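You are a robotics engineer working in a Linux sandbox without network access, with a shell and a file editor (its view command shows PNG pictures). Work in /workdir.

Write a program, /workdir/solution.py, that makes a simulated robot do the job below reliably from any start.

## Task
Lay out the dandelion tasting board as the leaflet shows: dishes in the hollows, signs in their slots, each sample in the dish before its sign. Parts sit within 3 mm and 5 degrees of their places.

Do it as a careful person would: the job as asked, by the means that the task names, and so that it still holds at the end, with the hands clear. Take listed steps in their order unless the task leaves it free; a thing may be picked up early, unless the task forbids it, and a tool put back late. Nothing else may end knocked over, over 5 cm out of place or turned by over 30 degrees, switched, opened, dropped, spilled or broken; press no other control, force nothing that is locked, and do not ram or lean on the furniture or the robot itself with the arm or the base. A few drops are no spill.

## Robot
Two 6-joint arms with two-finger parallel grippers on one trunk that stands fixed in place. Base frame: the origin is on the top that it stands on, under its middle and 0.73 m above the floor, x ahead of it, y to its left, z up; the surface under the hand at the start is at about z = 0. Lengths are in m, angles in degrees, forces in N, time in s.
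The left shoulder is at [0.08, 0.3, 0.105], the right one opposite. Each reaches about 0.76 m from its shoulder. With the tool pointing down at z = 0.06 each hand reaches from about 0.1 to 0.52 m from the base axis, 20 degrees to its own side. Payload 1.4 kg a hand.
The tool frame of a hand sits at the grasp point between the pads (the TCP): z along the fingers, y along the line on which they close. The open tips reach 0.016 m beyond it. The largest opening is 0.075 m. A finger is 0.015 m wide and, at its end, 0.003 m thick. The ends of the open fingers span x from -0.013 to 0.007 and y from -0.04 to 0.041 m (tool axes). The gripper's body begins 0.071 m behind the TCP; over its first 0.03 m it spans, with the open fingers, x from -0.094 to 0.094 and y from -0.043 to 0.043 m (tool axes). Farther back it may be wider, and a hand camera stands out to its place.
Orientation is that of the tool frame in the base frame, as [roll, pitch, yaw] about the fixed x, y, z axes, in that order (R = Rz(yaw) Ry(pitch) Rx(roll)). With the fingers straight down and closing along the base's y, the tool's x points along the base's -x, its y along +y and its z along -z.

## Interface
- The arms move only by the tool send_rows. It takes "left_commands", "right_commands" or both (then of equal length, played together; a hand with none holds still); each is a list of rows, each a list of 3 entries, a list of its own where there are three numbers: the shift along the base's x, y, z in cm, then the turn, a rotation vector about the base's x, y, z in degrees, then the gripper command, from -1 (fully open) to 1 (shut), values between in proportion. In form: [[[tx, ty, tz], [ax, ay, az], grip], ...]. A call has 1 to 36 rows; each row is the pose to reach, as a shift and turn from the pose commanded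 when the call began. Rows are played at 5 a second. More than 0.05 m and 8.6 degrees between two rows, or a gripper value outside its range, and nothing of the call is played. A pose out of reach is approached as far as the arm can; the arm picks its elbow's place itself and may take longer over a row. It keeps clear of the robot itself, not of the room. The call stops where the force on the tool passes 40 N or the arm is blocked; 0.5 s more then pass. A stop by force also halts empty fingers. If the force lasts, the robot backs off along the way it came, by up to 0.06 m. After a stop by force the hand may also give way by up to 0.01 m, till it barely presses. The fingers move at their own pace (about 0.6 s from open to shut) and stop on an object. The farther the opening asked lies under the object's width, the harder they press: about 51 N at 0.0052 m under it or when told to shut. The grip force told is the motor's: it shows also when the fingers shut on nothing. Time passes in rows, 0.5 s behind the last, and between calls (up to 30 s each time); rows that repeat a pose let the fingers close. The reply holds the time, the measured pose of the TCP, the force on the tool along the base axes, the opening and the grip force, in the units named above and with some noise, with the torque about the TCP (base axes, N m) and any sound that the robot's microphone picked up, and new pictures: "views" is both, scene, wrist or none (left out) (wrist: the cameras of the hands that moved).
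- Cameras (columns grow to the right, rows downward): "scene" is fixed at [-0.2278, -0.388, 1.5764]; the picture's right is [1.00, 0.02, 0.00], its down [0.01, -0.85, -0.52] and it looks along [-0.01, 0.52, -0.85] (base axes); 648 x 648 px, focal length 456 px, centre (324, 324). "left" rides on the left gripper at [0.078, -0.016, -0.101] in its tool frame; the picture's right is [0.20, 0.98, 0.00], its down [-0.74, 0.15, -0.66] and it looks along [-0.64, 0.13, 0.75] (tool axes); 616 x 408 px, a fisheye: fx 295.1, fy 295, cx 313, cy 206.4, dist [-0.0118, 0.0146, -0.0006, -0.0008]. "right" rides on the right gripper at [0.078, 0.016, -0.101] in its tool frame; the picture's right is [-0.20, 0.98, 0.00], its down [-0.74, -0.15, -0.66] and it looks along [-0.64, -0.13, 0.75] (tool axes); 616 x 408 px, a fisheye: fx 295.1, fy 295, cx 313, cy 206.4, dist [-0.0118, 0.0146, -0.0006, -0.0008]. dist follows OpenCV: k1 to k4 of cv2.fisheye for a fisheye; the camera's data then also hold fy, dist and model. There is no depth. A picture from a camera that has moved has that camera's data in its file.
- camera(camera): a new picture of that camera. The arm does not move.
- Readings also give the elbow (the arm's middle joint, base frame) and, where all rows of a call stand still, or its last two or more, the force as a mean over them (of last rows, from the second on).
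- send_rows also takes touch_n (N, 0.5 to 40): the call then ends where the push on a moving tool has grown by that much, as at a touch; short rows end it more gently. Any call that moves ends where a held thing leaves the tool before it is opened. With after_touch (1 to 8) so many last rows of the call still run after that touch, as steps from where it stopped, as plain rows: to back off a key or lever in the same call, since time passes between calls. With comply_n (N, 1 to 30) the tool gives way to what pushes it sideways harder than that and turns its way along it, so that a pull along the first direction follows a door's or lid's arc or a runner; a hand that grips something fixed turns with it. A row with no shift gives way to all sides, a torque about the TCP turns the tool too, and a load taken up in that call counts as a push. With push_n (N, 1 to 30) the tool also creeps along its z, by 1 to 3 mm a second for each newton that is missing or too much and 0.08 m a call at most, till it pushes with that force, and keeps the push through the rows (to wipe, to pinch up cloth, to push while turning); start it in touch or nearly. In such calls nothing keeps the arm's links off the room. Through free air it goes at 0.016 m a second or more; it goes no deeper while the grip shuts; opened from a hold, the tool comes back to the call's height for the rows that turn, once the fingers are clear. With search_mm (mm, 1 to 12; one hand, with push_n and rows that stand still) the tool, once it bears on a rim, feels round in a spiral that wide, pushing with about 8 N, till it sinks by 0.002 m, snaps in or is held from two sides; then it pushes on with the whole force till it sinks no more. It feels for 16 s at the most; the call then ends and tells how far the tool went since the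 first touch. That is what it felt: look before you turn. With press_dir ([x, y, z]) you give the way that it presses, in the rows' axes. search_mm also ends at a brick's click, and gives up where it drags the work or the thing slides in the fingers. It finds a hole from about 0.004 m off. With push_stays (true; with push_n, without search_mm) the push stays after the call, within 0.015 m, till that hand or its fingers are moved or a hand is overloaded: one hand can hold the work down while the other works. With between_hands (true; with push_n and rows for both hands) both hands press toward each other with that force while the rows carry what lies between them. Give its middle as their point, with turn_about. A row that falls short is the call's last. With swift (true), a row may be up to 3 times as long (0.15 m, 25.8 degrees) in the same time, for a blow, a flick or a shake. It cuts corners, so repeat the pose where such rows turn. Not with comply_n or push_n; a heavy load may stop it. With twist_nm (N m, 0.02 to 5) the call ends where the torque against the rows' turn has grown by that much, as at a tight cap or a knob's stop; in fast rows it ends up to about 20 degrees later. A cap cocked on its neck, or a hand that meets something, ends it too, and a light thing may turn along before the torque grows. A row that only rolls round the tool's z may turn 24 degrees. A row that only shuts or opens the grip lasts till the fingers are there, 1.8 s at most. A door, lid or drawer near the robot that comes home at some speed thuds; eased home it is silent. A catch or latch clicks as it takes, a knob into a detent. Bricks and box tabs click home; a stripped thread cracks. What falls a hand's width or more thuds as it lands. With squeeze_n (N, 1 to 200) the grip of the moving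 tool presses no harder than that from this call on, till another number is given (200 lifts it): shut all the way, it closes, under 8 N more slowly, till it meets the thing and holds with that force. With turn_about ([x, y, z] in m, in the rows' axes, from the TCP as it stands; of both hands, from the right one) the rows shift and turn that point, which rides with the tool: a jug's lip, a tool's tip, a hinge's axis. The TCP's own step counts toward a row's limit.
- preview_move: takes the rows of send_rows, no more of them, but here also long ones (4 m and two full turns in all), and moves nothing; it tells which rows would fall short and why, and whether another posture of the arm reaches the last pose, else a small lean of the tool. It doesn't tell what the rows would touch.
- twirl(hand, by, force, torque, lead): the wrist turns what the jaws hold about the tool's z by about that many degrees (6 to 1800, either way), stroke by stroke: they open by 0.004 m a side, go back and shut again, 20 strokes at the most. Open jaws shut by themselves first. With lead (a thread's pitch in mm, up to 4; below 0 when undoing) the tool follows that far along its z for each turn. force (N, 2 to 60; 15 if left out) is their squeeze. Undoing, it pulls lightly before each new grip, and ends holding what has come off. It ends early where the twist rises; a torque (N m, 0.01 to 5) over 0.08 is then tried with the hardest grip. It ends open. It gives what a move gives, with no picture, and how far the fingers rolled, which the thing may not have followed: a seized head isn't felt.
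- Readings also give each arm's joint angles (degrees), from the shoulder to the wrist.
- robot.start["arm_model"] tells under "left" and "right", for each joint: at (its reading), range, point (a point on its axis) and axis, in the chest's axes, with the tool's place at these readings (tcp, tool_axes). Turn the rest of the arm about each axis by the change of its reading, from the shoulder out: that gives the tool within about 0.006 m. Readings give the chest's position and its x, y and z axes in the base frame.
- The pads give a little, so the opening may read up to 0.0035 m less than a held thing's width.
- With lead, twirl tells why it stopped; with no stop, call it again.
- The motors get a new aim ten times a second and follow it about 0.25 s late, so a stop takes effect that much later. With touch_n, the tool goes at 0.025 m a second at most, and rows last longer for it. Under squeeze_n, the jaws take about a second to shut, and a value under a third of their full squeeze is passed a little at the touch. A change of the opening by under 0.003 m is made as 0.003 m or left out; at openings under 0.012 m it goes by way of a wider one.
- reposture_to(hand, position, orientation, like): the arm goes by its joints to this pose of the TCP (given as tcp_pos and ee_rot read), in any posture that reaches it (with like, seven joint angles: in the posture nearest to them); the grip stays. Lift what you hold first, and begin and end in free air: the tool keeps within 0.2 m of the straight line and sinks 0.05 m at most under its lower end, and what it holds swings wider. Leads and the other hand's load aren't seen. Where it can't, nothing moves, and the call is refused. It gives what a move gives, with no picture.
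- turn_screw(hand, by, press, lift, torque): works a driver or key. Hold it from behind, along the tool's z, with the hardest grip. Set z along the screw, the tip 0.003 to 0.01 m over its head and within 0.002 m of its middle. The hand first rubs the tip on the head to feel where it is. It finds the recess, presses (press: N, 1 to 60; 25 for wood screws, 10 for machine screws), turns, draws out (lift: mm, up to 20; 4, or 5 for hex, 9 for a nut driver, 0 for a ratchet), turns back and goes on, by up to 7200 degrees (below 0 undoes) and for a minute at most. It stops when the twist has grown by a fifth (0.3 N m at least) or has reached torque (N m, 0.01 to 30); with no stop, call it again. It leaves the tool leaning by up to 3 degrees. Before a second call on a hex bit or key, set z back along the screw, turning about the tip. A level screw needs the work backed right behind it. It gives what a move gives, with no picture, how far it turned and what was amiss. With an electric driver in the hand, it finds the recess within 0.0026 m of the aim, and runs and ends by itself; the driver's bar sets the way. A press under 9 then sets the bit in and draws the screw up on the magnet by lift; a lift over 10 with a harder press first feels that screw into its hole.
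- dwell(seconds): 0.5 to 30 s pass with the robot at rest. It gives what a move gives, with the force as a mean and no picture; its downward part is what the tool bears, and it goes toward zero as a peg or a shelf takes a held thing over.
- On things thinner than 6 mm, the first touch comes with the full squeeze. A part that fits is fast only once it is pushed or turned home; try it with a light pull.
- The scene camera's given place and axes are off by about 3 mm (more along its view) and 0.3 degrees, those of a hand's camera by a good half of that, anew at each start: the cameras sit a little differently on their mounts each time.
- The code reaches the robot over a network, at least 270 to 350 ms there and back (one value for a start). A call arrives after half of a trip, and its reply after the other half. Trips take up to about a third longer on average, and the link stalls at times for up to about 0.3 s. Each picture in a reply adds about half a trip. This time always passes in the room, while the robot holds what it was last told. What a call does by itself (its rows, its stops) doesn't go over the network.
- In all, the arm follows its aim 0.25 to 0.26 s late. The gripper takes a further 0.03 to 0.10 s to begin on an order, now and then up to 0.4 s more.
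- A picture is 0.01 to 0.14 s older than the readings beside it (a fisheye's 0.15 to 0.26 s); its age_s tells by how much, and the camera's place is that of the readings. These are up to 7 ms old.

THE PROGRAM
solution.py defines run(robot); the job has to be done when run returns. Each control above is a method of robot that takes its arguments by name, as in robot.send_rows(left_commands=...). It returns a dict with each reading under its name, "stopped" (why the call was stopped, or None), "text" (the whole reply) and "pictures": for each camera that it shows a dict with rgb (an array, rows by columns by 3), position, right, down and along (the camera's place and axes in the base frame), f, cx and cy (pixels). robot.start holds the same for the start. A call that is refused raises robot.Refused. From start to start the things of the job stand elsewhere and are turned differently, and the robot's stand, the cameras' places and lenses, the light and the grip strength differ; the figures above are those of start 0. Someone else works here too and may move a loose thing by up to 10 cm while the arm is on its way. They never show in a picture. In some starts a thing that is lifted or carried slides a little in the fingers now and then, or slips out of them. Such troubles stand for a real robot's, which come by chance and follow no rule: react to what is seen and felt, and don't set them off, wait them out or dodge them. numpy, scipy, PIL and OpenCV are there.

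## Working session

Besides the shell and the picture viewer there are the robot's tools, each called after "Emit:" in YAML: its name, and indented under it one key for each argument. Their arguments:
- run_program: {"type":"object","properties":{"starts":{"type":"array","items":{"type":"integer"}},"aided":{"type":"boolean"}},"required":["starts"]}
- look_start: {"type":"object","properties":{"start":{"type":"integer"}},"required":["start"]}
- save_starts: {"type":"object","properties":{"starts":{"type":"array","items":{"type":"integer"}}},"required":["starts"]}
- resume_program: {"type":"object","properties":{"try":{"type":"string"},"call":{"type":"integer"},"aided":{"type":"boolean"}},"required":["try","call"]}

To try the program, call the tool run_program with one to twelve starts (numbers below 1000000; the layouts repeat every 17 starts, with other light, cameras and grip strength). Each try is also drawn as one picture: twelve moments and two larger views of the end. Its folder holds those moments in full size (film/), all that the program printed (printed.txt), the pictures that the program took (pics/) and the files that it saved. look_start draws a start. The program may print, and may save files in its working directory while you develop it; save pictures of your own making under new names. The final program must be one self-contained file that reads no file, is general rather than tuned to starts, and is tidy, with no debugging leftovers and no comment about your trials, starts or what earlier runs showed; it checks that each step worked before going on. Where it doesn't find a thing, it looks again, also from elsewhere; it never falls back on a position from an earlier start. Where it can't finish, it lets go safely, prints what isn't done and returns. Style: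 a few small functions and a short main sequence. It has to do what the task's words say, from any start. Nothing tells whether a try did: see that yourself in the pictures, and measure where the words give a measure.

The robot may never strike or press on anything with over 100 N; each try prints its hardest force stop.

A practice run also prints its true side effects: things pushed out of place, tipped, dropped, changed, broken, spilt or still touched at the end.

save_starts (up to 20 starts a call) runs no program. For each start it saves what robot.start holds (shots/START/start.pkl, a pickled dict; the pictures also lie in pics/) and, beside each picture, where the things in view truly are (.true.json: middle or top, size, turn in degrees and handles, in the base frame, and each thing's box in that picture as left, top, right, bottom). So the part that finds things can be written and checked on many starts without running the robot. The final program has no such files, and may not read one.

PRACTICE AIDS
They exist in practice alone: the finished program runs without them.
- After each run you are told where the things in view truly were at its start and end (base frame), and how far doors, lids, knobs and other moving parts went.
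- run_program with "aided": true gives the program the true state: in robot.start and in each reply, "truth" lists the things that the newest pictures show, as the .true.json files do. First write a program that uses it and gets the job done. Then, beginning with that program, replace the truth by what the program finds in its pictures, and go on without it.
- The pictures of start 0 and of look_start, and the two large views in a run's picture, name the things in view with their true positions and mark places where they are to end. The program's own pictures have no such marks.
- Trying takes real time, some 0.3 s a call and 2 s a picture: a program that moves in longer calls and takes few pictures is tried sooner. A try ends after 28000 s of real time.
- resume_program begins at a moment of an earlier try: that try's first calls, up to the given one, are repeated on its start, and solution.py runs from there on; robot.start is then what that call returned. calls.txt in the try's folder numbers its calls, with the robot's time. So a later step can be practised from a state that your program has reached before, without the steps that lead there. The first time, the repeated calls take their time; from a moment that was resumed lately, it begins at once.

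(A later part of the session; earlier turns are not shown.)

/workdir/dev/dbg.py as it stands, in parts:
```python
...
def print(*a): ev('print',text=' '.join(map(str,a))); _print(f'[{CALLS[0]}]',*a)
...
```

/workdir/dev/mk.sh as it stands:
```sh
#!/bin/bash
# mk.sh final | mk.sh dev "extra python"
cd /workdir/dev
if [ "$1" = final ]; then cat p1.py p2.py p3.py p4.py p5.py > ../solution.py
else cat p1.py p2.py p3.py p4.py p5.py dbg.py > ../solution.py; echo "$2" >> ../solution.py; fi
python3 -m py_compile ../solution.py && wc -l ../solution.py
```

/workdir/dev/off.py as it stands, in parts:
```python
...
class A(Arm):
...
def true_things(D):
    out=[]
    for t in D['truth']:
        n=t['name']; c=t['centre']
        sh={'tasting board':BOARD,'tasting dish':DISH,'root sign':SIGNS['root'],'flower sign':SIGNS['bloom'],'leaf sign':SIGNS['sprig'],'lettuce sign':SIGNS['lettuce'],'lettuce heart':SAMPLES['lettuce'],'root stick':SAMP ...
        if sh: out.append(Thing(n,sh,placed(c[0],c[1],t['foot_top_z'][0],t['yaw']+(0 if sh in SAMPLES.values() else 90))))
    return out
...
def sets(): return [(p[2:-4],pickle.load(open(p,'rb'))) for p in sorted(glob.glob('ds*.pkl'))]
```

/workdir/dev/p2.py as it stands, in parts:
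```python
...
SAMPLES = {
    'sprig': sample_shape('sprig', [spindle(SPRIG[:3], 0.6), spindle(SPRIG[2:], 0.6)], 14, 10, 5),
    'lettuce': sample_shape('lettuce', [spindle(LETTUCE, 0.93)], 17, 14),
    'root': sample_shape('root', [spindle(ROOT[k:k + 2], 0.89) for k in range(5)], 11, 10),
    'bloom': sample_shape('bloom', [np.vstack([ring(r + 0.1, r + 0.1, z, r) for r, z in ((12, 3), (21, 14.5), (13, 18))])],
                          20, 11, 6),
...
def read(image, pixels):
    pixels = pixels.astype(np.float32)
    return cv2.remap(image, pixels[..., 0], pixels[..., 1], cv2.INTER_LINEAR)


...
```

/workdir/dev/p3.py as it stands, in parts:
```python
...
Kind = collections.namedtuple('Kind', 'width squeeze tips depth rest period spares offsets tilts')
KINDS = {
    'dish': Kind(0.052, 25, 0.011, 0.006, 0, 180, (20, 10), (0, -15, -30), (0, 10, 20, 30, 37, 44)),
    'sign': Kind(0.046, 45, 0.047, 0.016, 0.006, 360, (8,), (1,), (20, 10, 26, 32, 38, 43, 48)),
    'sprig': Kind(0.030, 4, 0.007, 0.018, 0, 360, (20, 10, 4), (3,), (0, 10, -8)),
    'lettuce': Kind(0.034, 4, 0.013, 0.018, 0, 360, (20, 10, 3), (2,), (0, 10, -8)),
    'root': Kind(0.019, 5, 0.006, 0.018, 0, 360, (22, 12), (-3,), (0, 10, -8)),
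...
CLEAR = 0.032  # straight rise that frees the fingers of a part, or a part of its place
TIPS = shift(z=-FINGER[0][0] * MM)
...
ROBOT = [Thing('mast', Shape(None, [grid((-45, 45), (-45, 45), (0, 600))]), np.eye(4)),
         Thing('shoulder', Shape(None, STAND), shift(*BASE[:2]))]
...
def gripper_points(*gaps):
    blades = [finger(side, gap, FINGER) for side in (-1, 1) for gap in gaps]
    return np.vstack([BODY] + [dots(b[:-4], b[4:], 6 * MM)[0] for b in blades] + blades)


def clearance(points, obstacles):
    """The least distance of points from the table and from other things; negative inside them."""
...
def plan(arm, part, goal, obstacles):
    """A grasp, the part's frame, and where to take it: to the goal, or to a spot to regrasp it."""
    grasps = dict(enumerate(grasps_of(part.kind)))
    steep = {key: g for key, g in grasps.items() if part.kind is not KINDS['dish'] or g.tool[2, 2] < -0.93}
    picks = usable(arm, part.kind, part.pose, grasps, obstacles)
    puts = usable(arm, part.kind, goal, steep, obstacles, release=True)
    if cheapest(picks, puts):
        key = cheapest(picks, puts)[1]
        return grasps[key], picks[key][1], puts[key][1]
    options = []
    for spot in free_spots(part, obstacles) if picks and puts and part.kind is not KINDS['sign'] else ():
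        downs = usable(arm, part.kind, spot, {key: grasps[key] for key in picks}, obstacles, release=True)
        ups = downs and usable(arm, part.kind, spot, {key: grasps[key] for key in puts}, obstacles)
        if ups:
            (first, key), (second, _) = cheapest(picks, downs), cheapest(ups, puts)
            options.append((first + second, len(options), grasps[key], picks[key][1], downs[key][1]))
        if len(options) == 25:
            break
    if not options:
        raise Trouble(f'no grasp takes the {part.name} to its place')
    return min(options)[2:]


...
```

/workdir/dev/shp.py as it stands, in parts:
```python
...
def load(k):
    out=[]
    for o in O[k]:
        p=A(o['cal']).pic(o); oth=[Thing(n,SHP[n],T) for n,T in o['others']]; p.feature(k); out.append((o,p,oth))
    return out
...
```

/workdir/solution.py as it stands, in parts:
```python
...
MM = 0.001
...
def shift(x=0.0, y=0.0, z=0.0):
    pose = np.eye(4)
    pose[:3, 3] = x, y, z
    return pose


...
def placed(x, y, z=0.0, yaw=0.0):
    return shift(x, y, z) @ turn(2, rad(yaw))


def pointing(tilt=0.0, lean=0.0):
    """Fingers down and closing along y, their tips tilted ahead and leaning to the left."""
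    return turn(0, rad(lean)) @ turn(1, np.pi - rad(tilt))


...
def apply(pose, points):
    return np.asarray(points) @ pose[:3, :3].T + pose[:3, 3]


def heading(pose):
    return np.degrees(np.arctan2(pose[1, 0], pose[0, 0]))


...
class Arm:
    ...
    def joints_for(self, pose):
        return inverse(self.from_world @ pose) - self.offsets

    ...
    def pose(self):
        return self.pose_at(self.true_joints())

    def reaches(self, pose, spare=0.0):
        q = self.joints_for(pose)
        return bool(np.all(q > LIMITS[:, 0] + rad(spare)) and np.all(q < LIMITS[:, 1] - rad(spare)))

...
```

```bash
cd /workdir/dev; cat > t22.py <<'E'
exec(open('/workdir/dev/off.py').read())
D=dict(sets())['8'] if 0 else pickle.load(open('ds8.pkl','rb'))
a=A(D); T=true_things(D)
s=[t for t in T if t.shape is SAMPLES['sprig']][0]; print(s.pose[:3,3],heading(s.pose))
obs=[t for t in T if t is not s]
k=KINDS['sprig']
for flip in (0,180):
  for off in (3,15):
    for lean in (0,-12,12):
      o=[]
      for tilt in (-45,-35,-25,-15,0,15,25,35):
        tool=s.pose@placed(0,0,k.tips,flip)@shift(off*MM)@pointing(tilt,lean)@TIPS
        P=apply(tool,gripper_points(0.04,0.03))
        o.append(f"{tilt}:{int(a.reaches(tool,2))}{int(a.reaches(shift(z=CLEAR)@tool,2))} {clearance(P[P[:,2]>0.03],ROBOT)*1000:.0f}/{clearance(P,obs)*1000:.0f}")
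      print(flip,off,lean,' | '.join(o))
tool=s.pose@placed(0,0,k.tips,0)@shift(3*MM)@pointing(-25)@TIPS; print(np.degrees(a.joints_for(tool)))
tool=s.pose@placed(0,0,k.tips,0)@shift(3*MM)@pointing(0)@TIPS; print(np.degrees(a.joints_for(tool)))
E
python3 t22.py; cat /workdir/runs/012_start3/solution.py | head -60; cat /workdir/runs/012_start3/printed.txt | cut -c1-300 | head -60
```

```text
[0.14 0.22 0.  ] -88.0
0 3 0 -45:11 29/2 | -35:11 20/3 | -25:11 -1/4 | -15:11 -17/5 | 0:11 -26/7 | 15:11 -18/5 | 25:11 -32/4 | 35:11 -33/4
0 3 -12 -45:11 26/-6 | -35:11 21/-2 | -25:11 18/-1 | -15:11 6/1 | 0:11 -5/2 | 15:11 -11/1 | 25:11 -23/-0 | 35:11 -24/-1
0 3 12 -45:11 28/-7 | -35:11 8/-2 | -25:11 -14/-1 | -15:11 -35/1 | 0:11 -45/2 | 15:11 -28/1 | 25:11 -32/-0 | 35:11 -40/-1
0 15 0 -45:11 31/2 | -35:11 29/3 | -25:11 8/4 | -15:11 -13/5 | 0:11 -25/7 | 15:11 -22/5 | 25:11 -35/4 | 35:11 -35/4
0 15 -12 -45:10 30/-6 | -35:11 30/-2 | -25:11 24/-1 | -15:11 11/1 | 0:11 -5/2 | 15:11 -11/1 | 25:11 -23/-0 | 35:11 -28/-1
0 15 12 -45:11 30/-7 | -35:11 19/-2 | -25:11 -3/-1 | -15:11 -24/1 | 0:11 -48/2 | 15:11 -36/1 | 25:11 -44/-0 | 35:11 -32/-1
180 3 0 -45:11 -35/2 | -35:11 -39/3 | -25:11 -38/4 | -15:11 -36/5 | 0:00 -29/7 | 15:00 -21/5 | 25:00 -13/4 | 35:00 3/4
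180 3 -12 -45:11 -42/-6 | -35:11 -42/-2 | -25:11 -48/-1 | -15:11 -46/1 | 0:00 -45/2 | 15:00 -41/1 | 25:00 -25/-0 | 35:00 -5/-1
180 3 12 -45:11 -33/-7 | -35:11 -29/-2 | -25:11 -26/-1 | -15:11 -23/1 | 0:00 -18/2 | 15:00 -12/1 | 25:00 -3/-0 | 35:00 3/-1
180 15 0 -45:11 -36/2 | -35:11 -40/3 | -25:11 -38/4 | -15:11 -36/5 | 0:00 -31/7 | 15:00 -26/5 | 25:00 -18/4 | 35:00 -9/4
180 15 -12 -45:11 -46/-6 | -35:11 -42/-2 | -25:11 -49/-1 | -15:11 -47/1 | 0:00 -47/2 | 15:00 -46/1 | 25:00 -36/-0 | 35:00 -16/-1
180 15 12 -45:11 -33/-7 | -35:11 -30/-2 | -25:11 -26/-1 | -15:11 -23/1 | 0:11 -19/2 | 15:00 -15/1 | 25:00 -13/-0 | 35:00 -9/-1
[ 67.33   2.82 135.23  63.41  95.54 -14.3 ]
[ 57.32 -25.78 146.86  56.88  87.09 -25.87]
"""Lay out the dandelion tasting board with the left arm and the camera on its wrist.

Lengths are in metres and poses are 4x4 matrices. The world frame lies on the table.
A thing's own frame lies under its middle, with x pointing away from the robot once
the thing is in its place.
"""
import collections
import copy
import functools
import itertools

import cv2
import numpy as np
from scipy.ndimage import gaussian_filter1d
from scipy.optimize import least_squares
from scipy.spatial import ConvexHull
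from scipy.spatial.transform import Rotation

inv, norm, rad = np.linalg.inv, np.linalg.norm, np.radians
MM = 0.001


class Trouble(Exception):
    """A step did not work out; the table has to be looked over again."""


# ---------------------------------------------------------------- poses

def shift(x=0.0, y=0.0, z=0.0):
    pose = np.eye(4)
    pose[:3, 3] = x, y, z
    return pose


def turn(axis, angle):
    """Turn about the x, y or z axis (0, 1, 2) by an angle in radians."""
    pose, i, j = np.eye(4), (axis + 1) % 3, (axis + 2) % 3
    pose[i, i] = pose[j, j] = np.cos(angle)
    pose[j, i], pose[i, j] = np.sin(angle), -np.sin(angle)
    return pose


def placed(x, y, z=0.0, yaw=0.0):
    return shift(x, y, z) @ turn(2, rad(yaw))


def pointing(tilt=0.0, lean=0.0):
    """Fingers down and closing along y, their tips tilted ahead and leaning to the left."""
    return turn(0, rad(lean)) @ turn(1, np.pi - rad(tilt))


def to_pose(step):
    pose = shift(*step[:3])
    pose[:3, :3] = cv2.Rodrigues(np.array(step[3:6], float))[0]
    return pose


def to_step(pose):
    return np.r_[pose[:3, 3], Rotation.from_matrix(pose[:3, :3]).as_rotvec()]

left hand would fall short: row 18, 19, 20, 21, 22, 23, 24, 25, 26, 27, 28, 29, 30, 31, 32, 33, 34, 35 (row 18: the arm would meet the robot's body; short by 0.008 m and 0.0 degrees; no clear posture reaches the last pose from here)
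```

```bash
cd /workdir/dev; python3 - <<'E'
s=open('p3.py').read()
s=s.replace("(0, 10, -8))","SAMPLE_TILTS)")
s=s.replace("KINDS = {","SAMPLE_TILTS = (0, 10, -8, 20, -20, 35, -35)\nKINDS = {")
s=s.replace("if part.kind is not KINDS['dish'] or g.tool[2, 2] < -0.93}","if part.kind is KINDS['sign'] or g.tool[2, 2] < -0.93}")
open('p3.py','w').write(s)
E
./mk.sh dev "ONLY=lambda b,p: p.name in ('dish for the sprig','sprig','lettuce sign')"
```

```text
1211 ../solution.py
```

Emit:
run_program:
  starts: [8,12]
  aided: true

```text
start 8: the program ran to its end; ended at 537 s after 149 calls; force stops 0; side effects: none; picture: runs/013_start8/film.png
truly, at the start (base frame, m): tasting board middle [0.344, 0.172, 0.013], turned -92.0 degrees; tasting dish middle [0.248, 0.399, 0.011], turned -86.0 degrees; lettuce sign middle [0.438, -0.113, 0.038], turned -95.0 degrees; lettuce heart middle [0.146, -0.123, 0.014], turned -42.0 degrees; tasting dish middle [0.195, 0.507, 0.011], turned -105.0 degrees; leaf sign middle [0.499, -0.058, 0.038], turned -95.0 degrees; dandelion leaf sprig middle [0.143, 0.216, 0.01], turned -88.0 degrees; tasting dish middle [0.37, 0.399, 0.011], turned -93.0 degrees; flower sign middle [0.494, -0.118, 0.038], turned -95.0 degrees; dandelion bloom middle [0.291, -0.069, 0.009], turned -93.0 degrees; tasting dish middle [0.349, 0.51, 0.011], turned -82.0 degrees; root sign middle [0.443, -0.054, 0.038], turned -95.0 degrees; root stick middle [0.2, 0.059, 0.01], turned 86.0 degrees; spindle cap middle [0.327, -0.285, 0.009], turned -90.0 degrees; mill hopper middle [0.402, -0.405, 0.023], turned -90.0 degrees; tasting leaflet middle [0.564, 0.215, 0.133], turned -86.0 degrees
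truly, at the end (base frame, m): tasting board middle [0.344, 0.172, 0.013], turned -92.0 degrees; tasting dish middle [0.248, 0.399, 0.011], turned -86.0 degrees; lettuce sign middle [0.411, 0.289, 0.042], turned -93.0 degrees; lettuce heart middle [0.146, -0.123, 0.014], turned -42.0 degrees; tasting dish middle [0.195, 0.507, 0.011], turned -105.0 degrees; leaf sign middle [0.501, -0.036, 0.038], turned -112.0 degrees; dandelion leaf sprig middle [0.143, 0.216, 0.01], turned -88.0 degrees; tasting dish middle [0.37, 0.399, 0.011], turned -93.0 degrees; flower sign middle [0.479, -0.092, 0.038], turned -111.0 degrees; dandelion bloom middle [0.291, -0.069, 0.009], turned -93.0 degrees; tasting dish middle [0.328, 0.213, 0.031], turned -93.0 degrees; root sign middle [0.449, -0.015, 0.038], turned -115.0 degrees; root stick middle [0.2, 0.059, 0.01], turned 86.0 degrees; spindle cap middle [0.327, -0.285, 0.009], turned -90.0 degrees; mill hopper middle [0.402, -0.405, 0.023], turned -90.0 degrees; spacer collar middle [0.237, -0.285, 0.008], turned -90.0 degrees
[95] the sprig is not between the fingers
[105] the sprig is not between the fingers
[115] the sprig is not between the fingers
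[125] the sprig is not between the fingers
[135] the sprig is not between the fingers
[145] the sprig is not between the fingers
[148] not done: sprig
dis(0.6,0.4,z20,-1d,t0) dis-- dis-- dis-- bloS-- sprS-- rooS-- letS(1.3,-0.7,z10,-1d,t0) let-- blo-- roo-- spr--
calls 148 pics 102 cpu 57

start 12: the program ran to its end; ended at 336 s after 85 calls; force stops 0; side effects: none; picture: runs/013_start12/film.png
truly, at the start (base frame, m): tasting board middle [0.385, 0.225, 0.013], turned -91.0 degrees; tasting dish middle [0.188, 0.427, 0.011], turned -53.0 degrees; lettuce sign middle [0.493, -0.112, 0.038], turned -70.0 degrees; lettuce heart middle [0.157, 0.04, 0.014], turned 19.0 degrees; tasting dish middle [0.302, 0.527, 0.011], turned -83.0 degrees; leaf sign middle [0.525, -0.036, 0.038], turned -70.0 degrees; dandelion leaf sprig middle [0.254, 0.285, 0.01], turned -94.0 degrees; tasting dish middle [0.415, 0.443, 0.011], turned -90.0 degrees; flower sign middle [0.545, -0.092, 0.038], turned -70.0 degrees; dandelion bloom middle [0.284, -0.001, 0.009], turned -57.0 degrees; tasting dish middle [0.449, 0.521, 0.011], turned -97.0 degrees; root sign middle [0.472, -0.055, 0.038], turned -70.0 degrees; root stick middle [0.214, 0.155, 0.01], turned 103.0 degrees; mill hopper middle [0.452, -0.355, 0.023], turned -90.0 degrees; spindle cap middle [0.377, -0.235, 0.009], turned -90.0 degrees; grounds drawer middle [0.298, -0.346, 0.024], turned -86.0 degrees
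truly, at the end (base frame, m): tasting board middle [0.385, 0.225, 0.013], turned -91.0 degrees; tasting dish middle [0.188, 0.427, 0.011], turned -53.0 degrees; lettuce sign middle [0.45, 0.343, 0.042], turned -91.0 degrees; lettuce heart middle [0.157, 0.04, 0.014], turned 19.0 degrees; tasting dish middle [0.302, 0.527, 0.011], turned -83.0 degrees; leaf sign middle [0.507, -0.02, 0.038], turned -89.0 degrees; dandelion leaf sprig middle [0.366, 0.265, 0.034], turned -2.0 degrees; tasting dish middle [0.368, 0.265, 0.031], turned -92.0 degrees; flower sign middle [0.509, -0.08, 0.038], turned -87.0 degrees; dandelion bloom middle [0.284, -0.001, 0.009], turned -57.0 degrees; tasting dish middle [0.449, 0.521, 0.011], turned -97.0 degrees; root sign middle [0.451, -0.022, 0.038], turned -92.0 degrees; root stick middle [0.214, 0.155, 0.01], turned 103.0 degrees; mill hopper middle [0.452, -0.355, 0.023], turned -90.0 degrees; spindle cap middle [0.377, -0.235, 0.009], turned -90.0 degrees; grounds drawer middle [0.298, -0.346, 0.024], turned -86.0 degrees
[19] the dish for the sprig is no longer where it was
dis(0.3,-0.3,z20,-1d,t0) dis-- dis-- dis-- bloS-- rooS-- sprS-- letS(1.3,-0.9,z10,0d,t0) blo-- let-- roo-- spr(-1.7,-0.3,z24,-1d,t0)
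calls 84 pics 60 cpu 49
```

```bash
cd /workdir/dev; python3 ev.py 013_start8 86 106 | cut -c1-220; echo; python3 ev.py 013_start12 12 90 | cut -c1-200
```

```text
88   fit refit lettuce sign s0.49 n95 moved [-3.8 -0.1 -2.2  0.5  0.8 -0.1] err [-1.93 -0.51 17.95] 0.8 tilt 0/0.5
88   fit refit lettuce sign s1.00 n149 moved [ 0.7  2.2 -0.6  0.1  0.7  4.1] err [-1.13 -0.51 -0.57] 1.1 tilt 0/0.8
88   fit sight_board board s0.98 n282 moved [-3.  -0.1  0.6 -0.  -0.1  0.3] err [ 0.23 -1.76  0.62] 0.4 tilt 0/0.1
88 LAY root sign
88 LAY bloom sign
88 LAY sprig sign
88 LAY sprig
89   fit refit sprig s0.98 n90 moved [ 0.6  0.7  0.   0.  -0.   0.4] err [ 0.89 -6.25 -0.97] 1.0 tilt 0/0.0
90   fit refit sprig s0.94 n87 moved [-1.5 -0.1  0.   0.  -0.  -0.8] err [ 0.76 -4.71 -0.95] 0.2 tilt 0/0.0
91   settle take_hold [-0.3  -2.66 23.08] goal [144.22 199.12  52.13] tilt 35
91   fit refit sprig s0.96 n89 moved [-2.  -1.   0.   0.  -0.  -0.2] err [-0.2  -4.28 -0.94] 0.8 tilt 0/0.0
92   settle take_hold [ 0.42 -3.09 54.97] goal [143.4  199.55  20.14] tilt 35
92   fit refit sprig s0.96 n89 moved [-1.4 -0.5  0.   0.  -0.  -1.1] err [ 0.32 -4.85 -0.95] -0.1 tilt 0/0.0
93   settle take_hold [ 2.61 -3.68 53.09] goal [143.73 198.98  20.13] tilt 35
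93   fit refit sprig s0.90 n83 moved [-1.5 -0.1  0.   0.  -0.   0. ] err [ 0.71 -4.72 -0.94] 1.0 tilt 0/0.0
94   settle take_hold [ 1.91 -3.66 52.95] goal [144.35 199.12  20.14] tilt 35
94   fit refit sprig s0.92 n85 moved [-1.2  0.1  0.   0.  -0.   0.2] err [ 0.95 -5.01 -0.95] 1.2 tilt 0/0.0
95    call 6 attempt/take_hold/grip [131.  198.9  66.8] F [-1.0, -0.6, -0.5] op 0.0 30.3 
95 PRINT the sprig is not between the fingers
96    call 6 lay/let_go/grip [131.  199.   66.8] F [-0.3, -0.8, -0.5] op 0.0059 0.1 
99   fit refit sprig s0.98 n92 moved [ 0.6 -1.  -0.   0.   0.  -0.2] err [-0.01 -5.67 -0.97] 1.0 tilt 0/0.0
100   fit refit sprig s0.92 n85 moved [-1.7  0.7  0.   0.  -0.  -1.5] err [ 0.56 -3.89 -0.97] -0.5 tilt 0/0.0
101   settle take_hold [ 2.68 -3.34 26.16] goal [143.87 199.94  52.1 ] tilt 35
101   fit refit sprig s0.94 n87 moved [-0.7  0.4  0.   0.  -0.   0.3] err [ 0.33 -4.98 -0.95] 1.3 tilt 0/0.0
102   settle take_hold [ 2.08 -3.05 48.67] goal [144.03 198.86  20.12] tilt 35
102   fit refit sprig s0.90 n84 moved [-0.9  0.3  0.   0.  -0.   0.1] err [ 0.27 -4.77 -0.95] 1.1 tilt 0/0.0
103   settle take_hold [ 1.54 -3.57 48.29] goal [143.94 199.07  20.13] tilt 35
103   fit refit sprig s0.96 n88 moved [-0.5  0.5  0.   0.  -0.  -0.1] err [ 0.43 -5.14 -0.96] 0.9 tilt 0/0.0
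104   settle take_hold [ 1.65 -3.91 48.1 ] goal [144.03 198.69  20.12] tilt 35
104   fit refit sprig s0.93 n86 moved [-0.6  0.4  0.   0.  -0.   0.4] err [ 0.39 -5.04 -0.94] 1.4 tilt 0/0.0
105    call 6 attempt/take_hold/grip [129.9 198.7  61.9] F [1.1, 0.7, 0.5] op 0.0 40.9 
105 PRINT the sprig is not between the fingers
106    call 6 lay/let_go/grip [130.  198.8  61.9] F [0.0, 0.4, -0.3] op 0.0059 0.0 

12   fit sightings board s1.00 n104 moved [ 4.5 -2.3  6.4  2.3 -3.2  4.4] err [ 8.51 16.75  6.35] -0.7 tilt 0/4.0
12   fit sightings board s0.99 n307 moved [-5.6 10.9 12.8  0.  -4.2  4. ] err [ 9.59  6.5  12.79] -1.0 tilt 0/4.2
12   fit sightings board s0.97 n443 moved [-10.5  10.7  12.   -2.2  -3.1  -1.9] err [ 8.82 -3.8  12.02] -0.9 tilt 0/3.8
12   fit sightings board s0.98 n319 moved [ 7.8 -5.1  5.2 -3.6 -1.1 -7.8] err [  3.06 -13.43   5.21] -0.8 tilt 0/3.8
12   fit sightings board s0.98 n429 moved [18.6  5.5 -5.8 -4.5  0.8 -1.5] err [ -6.24 -18.51  -5.8 ] -0.5 tilt 0/4.5
12   fit sightings board s0.94 n418 moved [ 32.8 -11.9 -18.7  -4.3   2.6  -1.8] err [-16.63 -20.94 -18.71] -0.9 tilt 0/5.0
12   fit sightings board s1.00 n255 moved [ 29.3  -5.3 -25.3  -4.1   2.3  -1.8] err [-15.13 -24.37 -25.38] -0.9 tilt 0/4.7
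12   fit sightings board s0.96 n435 moved [ 11.9  -2.8 -12.5  -4.6   0.   -2. ] err [ -3.07 -21.81 -12.59] -1.0 tilt 0/4.6
12   fit sightings board s0.99 n521 moved [-3.3  5.6 -1.  -3.8 -1.9 -2.1] err [  6.28 -13.51  -1.08] -1.0 tilt 0/4.3
12   fit sightings board s1.00 n365 moved [-9.  -2.6  5.2 -1.9 -3.4 -2. ] err [10.22 -2.17  5.21] -1.0 tilt 0/3.9
12   fit sightings board s0.97 n115 moved [ 2.5 -5.4  1.9 -2.2 -5.4  3.2] err [15.71  5.01  1.85] -1.7 tilt 0/5.8
12   fit sightings board s0.00 n0 moved [0. 0. 0. 0. 0. 0.] err [ 0. 40.  0.] 31.0 tilt 0/0.0
17   fit sightings board s1.00 n104 moved [ 2.9 -0.2 -0.5 -0.1 -0.2  0.1] err [ 4.26 14.13 -0.51] 0.2 tilt 0/0.3
17   fit sightings board s0.98 n305 moved [ 0.1 -0.7  0.2 -0.2 -0.2 -0.2] err [ 1.37 13.71  0.17] -0.1 tilt 0/0.3
17   fit sightings board s0.97 n443 moved [-0.2  0.   0.  -0.1  0.2 -0.2] err [ 1.22 14.39  0.02] -0.0 tilt 0/0.3
17   fit sightings board s0.98 n319 moved [-0.4  0.1 -0.2  0.2  0.5 -0.1] err [ 1.05 14.43 -0.16] 0.0 tilt 0/0.5
17   fit sightings board s0.98 n429 moved [-0.1  1.3 -0.1  0.1  0.3  0.3] err [ 1.32 15.6  -0.05] 0.4 tilt 0/0.4
17   fit sightings board s0.94 n422 moved [ 1.4 -0.1 -0.5 -0.1 -0.1 -0. ] err [ 2.74 14.29 -0.51] 0.1 tilt 0/0.1
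17   fit sightings board s1.00 n255 moved [ 0.1 -0.2 -1.5 -0.1 -0.4  0.2] err [ 1.41 14.14 -1.52] 0.3 tilt 0/0.4
17   fit sightings board s0.96 n437 moved [ 0.1 -0.4 -0.3 -0.1 -0.4  0. ] err [ 1.38 13.99 -0.3 ] 0.1 tilt 0/0.4
17   fit sightings board s0.99 n521 moved [ 0.3  0.   0.4 -0.  -0.2 -0. ] err [ 1.58 14.37  0.41] 0.1 tilt 0/0.2
17   fit sightings board s1.00 n365 moved [-0.1  0.5  0.4  0.3 -0.1  0. ] err [ 1.2  14.79  0.35] 0.2 tilt 0/0.3
17   fit sightings board s0.96 n113 moved [ 4.9 -3.7 -2.9 -2.2 -1.1 -0.8] err [ 5.99 11.1  -2.92] -0.6 tilt 0/2.4
17   fit sightings board s0.00 n0 moved [0. 0. 0. 0. 0. 0.] err [ 1.36 14.34  0.  ] 0.1 tilt 0/0.0
17   fit sightings board s0.98 n392 moved [ 1.4  1.1  0.7  0.4 -0.2 -0. ] err [ 2.72 15.36  0.69] 0.1 tilt 0/0.4
17   fit sightings board s0.98 n442 moved [ 1.5 -0.5  0.1 -0.1 -0.3 -0.1] err [ 2.75 13.85  0.15] 0.0 tilt 0/0.3
17   fit sightings board s1.00 n547 moved [ 2.  -0.   1.5  0.1 -0.2  0. ] err [ 3.31 14.27  1.47] 0.2 tilt 0/0.3
17   fit sightings board s0.94 n474 moved [-0.   0.   0.5  0.1  0.1  0.2] err [ 1.35 14.34  0.47] 0.3 tilt 0/0.1
17   fit sightings board s0.95 n452 moved [ 0.2 -1.2  0.4 -0.1 -0.  -0.1] err [ 1.51 13.19  0.37] -0.0 tilt 0/0.1
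17   fit refit dish s1.00 n241 moved [ 0.5  0.2  0.  -0.7  0.   1.2] err [-1.82 13.56  0.03] 0.2 tilt 0/0.7
17   fit refit dish s0.99 n227 moved [ 1.2  1.4 -0.3  0.2  0.   1.2] err [-1.81 14.81 -0.26] 0.2 tilt 0/0.2
17   fit refit dish s0.99 n219 moved [ 2.1  0.1  0.5  0.2 -1.   1.2] err [-2.07 15.3   0.48] 0.2 tilt 0/1.0
17   fit refit dish s1.00 n174 moved [ 2.3 -0.4 -0.   0.4 -0.2  1.3] err [-1.66 14.73 -0.05] 0.3 tilt 0/0.4
17   fit refit dish s1.00 n197 moved [ 2.7  0.3  0.2  0.2 -0.3 -0.1] err [-0.38 15.24  0.17] -0.1 tilt 0/0.3
17   fit refit dish s1.00 n242 moved [ 2.6  1.7 -0.8  0.4 -0.6 -0.5] err [-0.55 16.63 -0.8 ] -0.5 tilt 0/0.7
17   fit refit dish s1.00 n228 moved [ 3.4  1.5 -0.8  0.3 -0.1 -0.8] err [ 0.52 16.1  -0.82] 0.2 tilt 0/0.3
17   fit refit dish s0.99 n190 moved [ 3.3  2.3 -0.5  0.4 -0.8 -1.3] err [ 0.36 16.89 -0.51] -0.3 tilt 0/0.9
17   fit refit dish s0.33 n65 moved [11.2  0.3  0.5 -0.1 -0.2 -0.3] err [-43.88  15.29   0.51] -0.3 tilt 0/0.2
17   fit refit dish s0.38 n92 moved [ 8.6  1.8 -0.7  0.4  0.1 -0.3] err [-46.41  16.77  -0.7 ] -0.3 tilt 0/0.4
17   fit refit dish s0.43 n104 moved [-12.3   0.2  -0.5  -0.3   0.    1.7] err [29.9  38.   -0.52] 0.7 tilt 0/0.3
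17   fit refit dish s0.39 n93 moved [-3.3  2.6 -0.6  0.4 -0.2  1.5] err [35.82 45.13 -0.56] 0.5 tilt 0/0.4
17   fit refit dish s0.99 n219 moved [ 2.1  0.1  0.5  0.2 -1.   1.2] err [-2.07 15.3   0.48] 0.2 tilt 0/1.0
17   fit refit dish s1.00 n174 moved [ 2.3 -0.4 -0.   0.4 -0.2  1.3] err [-1.66 14.73 -0.05] 0.3 tilt 0/0.4
17   fit refit dish s1.00 n197 moved [ 2.7  0.3  0.2  0.2 -0.3 -0.1] err [-0.38 15.24  0.17] -0.1 tilt 0/0.3
17   fit refit dish s1.00 n242 moved [ 2.6  1.7 -0.8  0.4 -0.6 -0.5] err [-0.55 16.63 -0.8 ] -0.5 tilt 0/0.7
17   fit refit dish s1.00 n228 moved [ 3.4  1.5 -0.8  0.3 -0.1 -0.8] err [ 0.52 16.1  -0.82] 0.2 tilt 0/0.3
17   fit refit dish s0.99 n190 moved [ 3.3  2.3 -0.5  0.4 -0.8 -1.3] err [ 0.36 16.89 -0.51] -0.3 tilt 0/0.9
17   fit refit dish s0.33 n65 moved [11.2  0.3  0.5 -0.1 -0.2 -0.3] err [-43.88  15.29   0.51] -0.3 tilt 0/0.2
17   fit refit dish s0.38 n92 moved [ 8.6  1.8 -0.7  0.4  0.1 -0.3] err [-46.41  16.77  -0.7 ] -0.3 tilt 0/0.4
17   fit refit dish s0.12 n17 moved [-4.6  1.9 -0.2 -0.1  0.1  1.1] err [35.14 43.89 -0.18] 0.1 tilt 0/0.1
17   fit refit dish s0.19 n32 moved [ 1.4  5.2 -0.1 -0.1  0.2 11.8] err [38.08 50.1  -0.13] 10.8 tilt 0/0.2
17   fit refit dish s1.00 n197 moved [ 2.7  0.3  0.2  0.2 -0.3 -0.1] err [-0.38 15.24  0.17] -0.1 tilt 0/0.3
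17   fit refit dish s1.00 n242 moved [ 2.6  1.7 -0.8  0.4 -0.6 -0.5] err [-0.55 16.63 -0.8 ] -0.5 tilt 0/0.7
17   fit refit dish s1.00 n228 moved [ 3.4  1.5 -0.8  0.3 -0.1 -0.8] err [ 0.52 16.1  -0.82] 0.2 tilt 0/0.3
17   fit refit dish s0.99 n190 moved [ 3.3  2.3 -0.5  0.4 -0.8 -1.3] err [ 0.36 16.89 -0.51] -0.3 tilt 0/0.9
17   fit refit dish s0.33 n65 moved [11.2  0.3  0.5 -0.1 -0.2 -0.3] err [-43.88  15.29   0.51] -0.3 tilt 0/0.2
17   fit refit dish s0.38 n92 moved [ 8.6  1.8 -0.7  0.4  0.1 -0.3] err [-46.41  16.77  -0.7 ] -0.3 tilt 0/0.4
17   fit refit dish s0.17 n27 moved [-3.   1.  -0.2  0.1 -0.   3.7] err [36.93 44.03 -0.17] 2.7 tilt 0/0.1
17   fit refit dish s0.24 n36 moved [-10.7   2.2  -0.7   0.    0.2   1.1] err [30.1  40.5  -0.69] 0.1 tilt 0/0.2
17   fit refit dish s1.00 n228 moved [ 3.4  1.5 -0.8  0.3 -0.1 -0.8] err [ 0.52 16.1  -0.82] 0.2 tilt 0/0.3
17   fit refit dish s0.99 n190 moved [ 3.3  2.3 -0.5  0.4 -0.8 -1.3] err [ 0.36 16.89 -0.51] -0.3 tilt 0/0.9
17   fit refit dish s0.10 n14 moved [ 0.3  1.   0.  -0.  -0.1  0.5] err [-54.7   15.97   0.  ] 0.5 tilt 0/0.1
17   fit refit dish s0.12 n19 moved [ 5.   2.   0.2 -0.  -0.2 -2. ] err [-50.07  17.02   0.22] -2.0 tilt 0/0.2
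17   fit refit dish s0.17 n27 moved [-3.   1.  -0.2  0.1 -0.   3.7] err [36.93 44.03 -0.17] 2.7 tilt 0/0.1
17   fit refit dish s0.24 n36 moved [-10.7   2.2  -0.7   0.    0.2   1.1] err [30.1  40.5  -0.69] 0.1 tilt 0/0.2
17   fit refit root sign s0.73 n138 moved [-0.5 -1.   0.1  0.4  0.4  4. ] err [ 2.13 15.79  0.12] 2.0 tilt 0/0.6
17   fit refit root sign s0.69 n123 moved [ 2.3 -0.7  0.   0.4 -1.6  3.8] err [ 3.69 16.56  0.03] 1.8 tilt 0/1.6
17   fit refit bloom sign s0.95 n148 moved [0.2 0.3 0.5 0.2 0.  4.1] err [ 3.14 16.29  0.5 ] 2.1 tilt 0/0.2
17   fit refit bloom sign s1.00 n123 moved [-0.3  1.   0.4  0.5  0.3  6. ] err [ 2.64 16.65  0.41] 4.0 tilt 0/0.6
17   fit refit sprig sign s0.65 n124 moved [ 1.  -1.1 -1.   0.4  0.1  3.2] err [ 0.41 17.03 -0.96] 1.2 tilt 0/0.4
17   fit refit sprig sign s0.74 n142 moved [ 0.6 -0.8 -0.9  0.4 -0.4  6.6] err [-0.35 17.12 -0.87] 4.6 tilt 0/0.6
17   fit refit lettuce sign s0.76 n142 moved [ 0.   0.7 -0.6  0.3 -0.2  4.3] err [ 2.75 16.48 -0.61] 2.3 tilt 0/0.4
17   fit refit lettuce sign s0.72 n105 moved [ 1.8  1.8 -0.4  0.1 -1.2  4.1] err [ 3.58 18.03 -0.37] 2.1 tilt 0/1.2
17   fit refit sprig s0.86 n95 moved [ 1.5  0.8  0.   0.  -0.  -2. ] err [ 0.77 13.47 -0.95] 2.0 tilt 0/0.0
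17   fit refit sprig s0.79 n70 moved [-2.   0.5  0.  -0.   0.  -1.4] err [-0.46 -7.04 -0.97] 2.6 tilt 0/0.0
17   fit refit sprig s0.97 n91 moved [ 3.2  1.   0.   0.   0.  -2.4] err [ 1.   11.83 -0.96] 1.6 tilt 0/0.0
17   fit refit sprig s0.73 n67 moved [-10.1   1.9   0.   -0.   -0.   -6.2] err [ -1.86 -15.12  -0.96] -2.2 tilt 0/0.0
17   fit refit lettuce s0.99 n108 moved [-4.3  0.1 -0.1  0.1 -0.   1.6] err [ 0.92 12.74  1.92] 0.6 tilt 0/0.1
17   fit refit lettuce s0.86 n94 moved [ 2.9  1.8 -0.  -0.   0.  -0.7] err [ 2.79 11.39  1.99] -1.7 tilt 0/0.0
17   fit refit lettuce s0.99 n108 moved [-4.  -1.6 -0.1  0.   0.   1.6] err [ 1.68 11.26  1.97] 0.6 tilt 0/0.0
17   fit refit lettuce s0.72 n79 moved [ 2.4  3.6 -0.  -0.  -0.   0.4] err [3.81 9.83 2.03] -0.6 tilt 0/0.0
17   fit refit root s0.74 n95 moved [ 0.8 -0.4  0.1  0.  -0.1  4.2] err [ 1.76 10.12  1.25] 3.2 tilt 0/0.1
17   fit refit root s0.93 n119 moved [ 3.3  2.  -0.1  0.  -0.   1.8] err [-0.61 13.83  1.09] 0.8 tilt 0/0.0
17   fit refit root s0.72 n91 moved [-0.7  0.5  0.  -0.  -0.1 -0. ] err [ 2.29 11.84  1.19] -1.0 tilt 0/0.1
17   fit refit root s0.98 n126 moved [ 3.   1.4 -0.  -0.  -0.   1.8] err [ 0.01 13.69  1.12] 0.8 tilt 0/0.0
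17   fit refit root s0.65 n82 moved [ 5.1  2.6 -0.   0.   0.   3.8] err [ 276.07 -160.91    1.11] -81.2 tilt 0/0.1
17   fit refit root s0.56 n72 moved [-7.4 -1.6 -0.  -0.  -0.  12. ] err [ 278.5  -161.17    1.15] -73.0 tilt 0/0.0
17   fit refit root s0.90 n121 moved [ 6.4  2.  -0.   0.  -0.   6.7] err [ 277.48 -161.12    1.13] -78.3 tilt 0/0.0
17   fit refit root s0.95 n124 moved [-6.3  0.2 -0.   0.  -0.   9.4] err [ 278.04 -163.24    1.1 ] -75.6 tilt 0/0.0
17   fit refit bloom s1.00 n65 moved [-4.2  1.3 -0.   0.   0.  -0.7] err [ 2.4  13.57 -0.01] 38.3 tilt 0/0.0
17   fit refit bloom s1.00 n65 moved [-5.4  1.5 -0.  -0.   0.  -2.4] err [ 1.32 14.07 -0.02] 36.6 tilt 0/0.0
17 LAY dish for the root
17 LAY dish for the bloom
17 LAY dish for the sprig
18   fit refit dish s1.00 n241 moved [-1.   1.1 -0.5 -0.2  0.1  0. ] err [-1.36 16.39 -0.33] -0.1 tilt 0/0.2
19   fit refit dish s0.21 n50 moved [-3.4  5.6 -0.1 -0.8  0.6 -5.5] err [47.35  0.17 -0.4 ] -3.5 tilt 0/0.9
19 PRINT the dish for the sprig is no longer where it was
22   fit refit dish s0.23 n55 moved [-1.1  3.2 -1.4 -1.6  0.4 -7.9] err [49.62 -2.07 -1.75] -6.0 tilt 0/1.6
22   fit refit dish s1.00 n221 moved [ 0.2  1.1  0.3  0.1 -0.7 -1.6] err [-1.28 15.46  0.31] 0.4 tilt 0/0.7
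22   fit refit dish s0.32 n74 moved [ 4.7 -2.7 -0.5  0.2 -2.5  4.9] err [ 16.59 -38.79  -0.46] 5.9 tilt 0/2.5
22   fit refit dish s0.23 n35 moved [ 1.6 10.2  0.3  0.8 -0.4 10.5] err [-47.79  16.45   0.28] 17.5 tilt 0/0.9
22   fit refit dish s0.59 n50 moved [-4.3  1.7  0.  -0.  -0.  -1.4] err [ -1.58 -33.96   0.04] 0.6 tilt 0/0.0
22   fit refit dish s0.44 n105 moved [-1.4  4.2 -0.   0.2 -0.7  4.8] err [47.63 14.67 -0.01] 0.8 tilt 0/0.7
23   fit refit dish s1.00 n196 moved [ 1.4 -0.1  0.8  0.2  0.9  0.3] err [ 0.29 15.27  1.08] 0.7 tilt 0/0.4
24   settle take_hold [-0.27 -0.38  0.27] goal [363.36 480.18  60.08] tilt 0
24   fit refit dish s1.00 n196 moved [1.2 0.4 1.  0.1 1.2 0.5] err [ 0.1  15.77  1.35] 0.9 tilt 0/0.5
25   settle take_hold [-0.4   0.05 -0.46] goal [363.24 480.7   28.35] tilt 1
25   fit refit dish s0.97 n191 moved [ 1.4  0.7  0.5 -0.4  1.1  0.6] err [ 0.35 16.24  0.86] 1.0 tilt 0/0.5
26    call 6 attempt/take_hold/grip [365.2 471.7  26.3] F [0.7, 0.3, -0.5] op 0.0515 21.0 
29   fit slid dish s0.80 n117 moved [ 1.  -1.   1.9 -0.6 -1.9 -0.5] err [ 1.92 14.59  2.41] -0.0 tilt 1/1.8
29   fit sight_board board s0.84 n374 moved [ 0.9  0.7  0.7  0.1 -0.   0.1] err [ 2.23 15.11  0.69] 0.3 tilt 0/0.1
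30   settle carry_to [ 0.35  0.   -2.07] goal [369.42 280.07  62.2 ] tilt 2
30   fit slid dish s0.97 n145 moved [ 0.5 -0.5  0.4 -0.1 -0.1 -0.1] err [ 1.82 14.77  1.15] 0.6 tilt 2/2.0
30   fit sight_board board s0.97 n362 moved [-0.2 -0.3  0.5  0.1  0.  -0.1] err [ 2.   14.78  0.46] 0.1 tilt 0/0.1
31   settle hover [ 0.05  0.78 -0.19] goal [369.08 279.54  56.51] tilt 1
31   fit slid dish s0.97 n145 moved [ 0.5 -0.5  0.3 -0.1 -0.2 -0. ] err [ 1.67 14.84  0.32] 1.1 tilt 1/0.2
31   fit sight_board board s0.80 n289 moved [ 2.3  0.2  0.1  0.2  0.1 -0.4] err [ 4.29 14.91  0.14] -0.3 tilt 0/0.2
32   settle hover [0.33 0.22 0.61] goal [371.69 279.71  56.32] tilt 1
32   fit slid dish s0.97 n144 moved [ 0.5 -0.5  0.3 -0.  -0.2 -0. ] err [ 1.56 15.45  0.92] 1.0 tilt 1/0.2
32   fit sight_board board s0.91 n343 moved [-1.6  0.7  0.4  0.1  0.   0.5] err [ 2.69 15.61  0.36] 0.2 tilt 0/0.1
33   settle hover [ 0.12 -0.41  0.4 ] goal [369.7  280.33  56.45] tilt 1
33   fit slid dish s0.97 n145 moved [ 0.5 -0.5  0.3 -0.1 -0.2 -0. ] err [ 2.39 14.37  0.85] 0.3 tilt 1/0.1
33   fit sight_board board s0.85 n308 moved [ 1.1 -1.2  0.1  0.2  0.2 -0.6] err [ 3.85 14.33  0.09] -0.4 tilt 0/0.2
34   settle hover [0.19 0.06 0.27] goal [371.35 279.19  56.26] tilt 1
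34   fit slid dish s0.97 n145 moved [ 0.5 -0.5  0.3 -0.1 -0.2 -0. ] err [ 2.07 14.72  0.53] 0.6 tilt 1/0.1
34   fit sight_board board s0.90 n336 moved [-1.3  0.6  0.2  0.1  0.   0.5] err [ 2.48 15.03  0.15] 0.1 tilt 0/0.1
35   settle carry_to [ 0.12 -0.18  2.84] goal [369.54 279.79  45.21] tilt 1
36    call 6 attempt/let_go/grip [368.1 263.6  45.8] F [0.2, -0.2, -0.2] op 0.0577 0.0 
39   fit refit dish s1.00 n167 moved [-4.4 -0.8 -7.3 -0.5  1.3  0. ] err [-0.1  14.08  2.23] 0.7 tilt 0/1.4
39   fit sight_board board s0.97 n414 moved [-0.8 -1.2  0.7 -0.  -0.  -0.1] err [ 1.7  13.91  0.67] 0.0 tilt 0/0.1
39 LAY dish for the lettuce
40   fit refit root sign s0.97 n142 moved [ 1.3 -2.1  0.7  0.1  0.4  0.1] err [ 4.33 14.39  0.78] 2.0 tilt 0/0.9
41   fit refit root sign s0.99 n159 moved [ 0.8  0.5  1.1 -0.6  1.5 -0.9] err [ 5.54 15.74  1.87] 1.2 tilt 0/2.3
42   settle take_hold [-0.89 -0.33  1.59] goal [469.29 -42.36  98.96] tilt 41
42   fit refit root sign s0.99 n154 moved [ 0.3 -0.1 -0.1 -0.6  1.5 -2. ] err [ 5.29 15.04  0.61] 0.1 tilt 0/2.3
43   settle take_hold [-0.7  -0.01  0.27] goal [468.97 -42.9   65.68] tilt 41
43   fit refit root sign s0.87 n130 moved [ 0.9 -0.1  1.1 -0.4 -0.7 -6.2] err [ 4.73 14.74  1.89] -4.1 tilt 0/0.1
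44    call 6 draw_holder/take_hold/grip [458.3 -64.1  65.8] F [-1.0, 1.1, 0.5] op 0.0454 41.6 
45   settle draw_holder [-0.93 -0.83 -0.31] goal [447.52  -8.42  66.17] tilt 41
46   settle draw_holder [-0.09  0.68 -0.46] goal [447.52  -8.42  66.17] tilt 41
47   settle draw_holder [-0.73  0.9  -0.25] goal [447.75  -7.84  66.17] tilt 41
48    call 6 draw_holder/let_go/grip [437.3 -27.5  68.6] F [-0.4, 0.5, 0.1] op 0.0512 0.0 
50 LAY lettuce sign
51   fit refit lettuce sign s1.00 n148 moved [1.5 1.4 0.3 0.1 1.  3.1] err [ 5.54 15.32 -0.32] 2.3 tilt 0/0.9
52   fit refit lettuce sign s0.99 n156 moved [ 1.1 -0.2  2.3 -0.1  1.3 -1.1] err [ 7.4  15.29  1.95] 1.2 tilt 0/2.1
53   settle take_hold [0.67 0.61 0.05] goal [452.61 -68.42  99.86] tilt 36
53   fit refit lettuce sign s0.97 n153 moved [-0.3 -0.1  2.2 -0.6  1.2 -2.3] err [ 5.93 15.64  1.86] -0.0 tilt 0/2.0
54   settle take_hold [-0.06 -0.75  2.13] goal [451.06 -67.63  67.76] tilt 36
54   fit refit lettuce sign s0.94 n136 moved [ 0.7 -0.6  2.  -0.3  0.1 -1.5] err [ 6.41 14.98  1.66] 0.7 tilt 0/0.9
55   settle take_hold [ 0.3  -0.   -1.98] goal [451.02 -68.59  67.41] tilt 37
55   fit refit lettuce sign s0.91 n124 moved [-1.5 -0.4  2.6 -1.1 -0.4 -3.2] err [ 3.82 15.36  2.34] -1.0 tilt 0/0.8
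56   settle take_hold [-0.69  0.34 -1.09] goal [448.15 -67.59  68.  ] tilt 38
56   fit refit lettuce sign s0.97 n154 moved [ 0.2 -0.6  2.  -0.6 -0.1 -3.6] err [ 5.75 15.09  1.68] -1.3 tilt 0/0.7
57    call 6 attempt/take_hold/grip [436.6 -89.1  70.3] F [-1.1, 1.0, 0.0] op 0.0451 41.4 
60   fit slid lettuce sign s0.91 n131 moved [ 2.1  0.6  1.   0.1 -4.5  0.2] err [ 1.57 15.13  2.28] -0.6 tilt 1/3.8
60   fit sight_board board s0.99 n173 moved [ 2.3  1.2  1.6  0.1 -0.3  0. ] err [ 3.94 15.09  1.58] 0.0 tilt 0/0.3
61   settle carry_to [-1.67 -0.37 -1.76] goal [442.95 359.24  98.29] tilt 34
61   fit slid lettuce sign s0.95 n138 moved [ 2.   0.6  0.9  0.  -4.5  0.5] err [ 2.45 15.68  1.27] -0.5 tilt 4/0.1
61   fit sight_board board s0.98 n198 moved [ 0.6  0.4  1.  -0.1 -0.3 -0.1] err [ 4.5  15.54  1.01] -0.1 tilt 0/0.3
62   settle hover [ 0.06 -0.07  0.51] goal [443.85 359.77  90.38] tilt 34
62   fit slid lettuce sign s0.97 n140 moved [ 2.   0.6  0.9 -0.1 -4.5  0.7] err [ 2.24 16.38  1.71] -1.0 tilt 3/0.5
62   fit sight_board board s0.99 n196 moved [-0.1  0.8  1.  -0.  -0.3  0.1] err [ 4.41 16.37  0.96] 0.0 tilt 0/0.3
63   settle carry_to [ 1.34 -0.6   1.91] goal [443.61 360.54  69.43] tilt 34
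64    call 6 attempt/let_go/grip [443.8 346.9  76.3] F [0.5, -0.4, 0.7] op 0.051 0.0 
67   fit refit lettuce sign s0.47 n89 moved [-4.6 -1.4 -2.6 -0.1  0.7 -1.1] err [-0.96 15.09 18.05] -1.1 tilt 0/0.4
67   fit refit lettuce sign s0.94 n136 moved [ 2.3  1.3 -1.5 -0.4  0.8  4.8] err [ 0.38 15.51 -1.55] -0.2 tilt 0/0.9
67   fit sight_board board s0.90 n222 moved [-3.3 -2.3  0.1  0.  -0.   0.1] err [ 1.1  14.06  0.13] 0.1 tilt 0/0.1
67 LAY root sign
67 LAY bloom sign
67 LAY sprig sign
67 LAY sprig
68   fit refit sprig s0.99 n89 moved [-1.2  0.6  0.   0.  -0.   0.1] err [ 1.61 13.   -0.94] 1.6 tilt 0/0.0
69   fit refit sprig s0.98 n90 moved [ 1.5 -0.7 -0.  -0.   0.  -0.7] err [ 0.86 11.5  -0.97] 0.9 tilt 0/0.0
70   settle take_hold [ 0.34 -0.59 -0.18] goal [254.7 293.5  55. ] tilt 0
70   fit refit sprig s0.96 n88 moved [ 2.3  0.2  0.   0.  -0.  -0.1] err [ 1.71 10.65 -0.93] 1.5 tilt 0/0.0
71   settle take_hold [-0.69  0.26 -0.23] goal [255.57 292.66  23.04] tilt 0
71   fit refit sprig s0.92 n84 moved [ 2.2  1.2  0.1  0.  -0.1 -0.2] err [ 2.7  10.76 -0.85] 1.4 tilt 0/0.1
72    call 6 attempt/take_hold/grip [252.4 273.5  20.4] F [-1.6, -1.0, 0.5] op 0.03 6.3 
73   fit refit sprig s0.88 n59 moved [-0.4  0.2  0.  -0.  -0.   0.2] err [ 2.89 11.12 -0.84] 1.6 tilt 0/0.1
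76   fit slid sprig s0.81 n57 moved [ 0.4 -0.2 -0.2 -0.   1.  -0.1] err [ 3.42 14.83 -1.38] 1.2 tilt 1/0.5
76   fit sight_board board s0.97 n390 moved [ 1.   0.6  0.4  0.  -0.  -0. ] err [ 2.11 14.7   0.38] 0.1 tilt 0/0.0
76   fit sight_place dish s1.00 n117 moved [-0.5 -0.   0.2 -0.   0.1 -0.2] err [ 1.27 14.93  0.6 ] 0.9 tilt 0/0.1
77   settle carry_to [ 0.4   0.14 -0.28] goal [372.5  279.4   75.52] tilt 1
77   fit slid sprig s0.80 n55 moved [ 0.1 -0.2 -0.1 -0.   0.5 -0. ] err [ 3.6  15.18 -0.71] 1.0 tilt 1/0.5
77   fit sight_board board s0.95 n378 moved [ 0.1 -0.2  0.5 -0.  -0.  -0.2] err [ 2.21 14.5   0.54] -0.1 tilt 0/0.0
77   fit sight_place dish s0.99 n113 moved [-0.6 -0.1  0.3 -0.   0.2 -0.1] err [ 1.41 14.7   0.8 ] 0.8 tilt 0/0.2
78   settle hover [ 0.88 -0.43  0.67] goal [373.11 279.16  68.61] tilt 0
78   fit slid sprig s0.86 n59 moved [ 0.3 -0.1 -0.1 -0.   1.  -0. ] err [ 4.8  15.34 -0.66] 1.0 tilt 1/0.5
78   fit sight_board board s0.96 n392 moved [ 0.6  0.2  0.6 -0.  -0.1  0.2] err [ 2.79 14.71  0.55] 0.1 tilt 0/0.1
78   fit sight_place dish s1.00 n114 moved [-0.5 -0.1  0.2 -0.   0.3 -0.2] err [ 1.88 14.88  0.66] 0.9 tilt 0/0.2
79   settle hover [-0.53 -0.09 -0.28] goal [373.23 279.33  68.57] tilt 1
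79   fit slid sprig s0.86 n59 moved [ 0.3 -0.2 -0.1 -0.   0.9 -0.1] err [ 4.68 14.81 -0.62] 1.2 tilt 1/0.2
79   fit sight_board board s0.96 n390 moved [-0.1 -0.5  0.2  0.  -0.  -0.1] err [ 2.65 14.2   0.22] 0.1 tilt 0/0.0
79   fit sight_place dish s0.96 n109 moved [-0.5  0.   0.2 -0.   0.2 -0.1] err [ 1.84 14.51  0.39] 0.9 tilt 0/0.2
80   settle hover [0.51 0.14 0.05] goal [373.17 278.93  48.24] tilt 1
80   fit slid sprig s0.84 n58 moved [ 0.2 -0.   0.   0.   0.5  0.1] err [ 4.37 14.82 -0.5 ] 1.2 tilt 1/0.2
80   fit sight_board board s0.95 n382 moved [ 0.5  0.4  0.2  0.  -0.1  0. ] err [ 3.14 14.58  0.2 ] 0.1 tilt 0/0.1
80   fit sight_place dish s0.99 n114 moved [-0.6 -0.1  0.1 -0.1  0.4 -0.1] err [ 2.18 14.73  0.31] 0.9 tilt 0/0.3
81    call 6 attempt/let_go/grip [372.2 263.2  46.4] F [-0.2, 0.4, 0.3] op 0.033 0.0 
84   fit refit sprig s0.96 n88 moved [-2.9 -1.  -0.  -0.   0.  -0.9] err [ 1.51 13.9   0.44] 0.3 tilt 0/0.2
84   fit sight_board board s0.98 n409 moved [-1.4 -0.9  0.6 -0.1 -0.  -0.1] err [ 1.76 13.77  0.61] -0.0 tilt 0/0.1
84   fit sight_place dish s1.00 n165 moved [-0.8 -0.1 -0.1 -0.   0.3 -0.3] err [ 0.77 14.03  0.4 ] 0.7 tilt 0/0.3
84 LAY lettuce
84 LAY root
84 LAY bloom
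```

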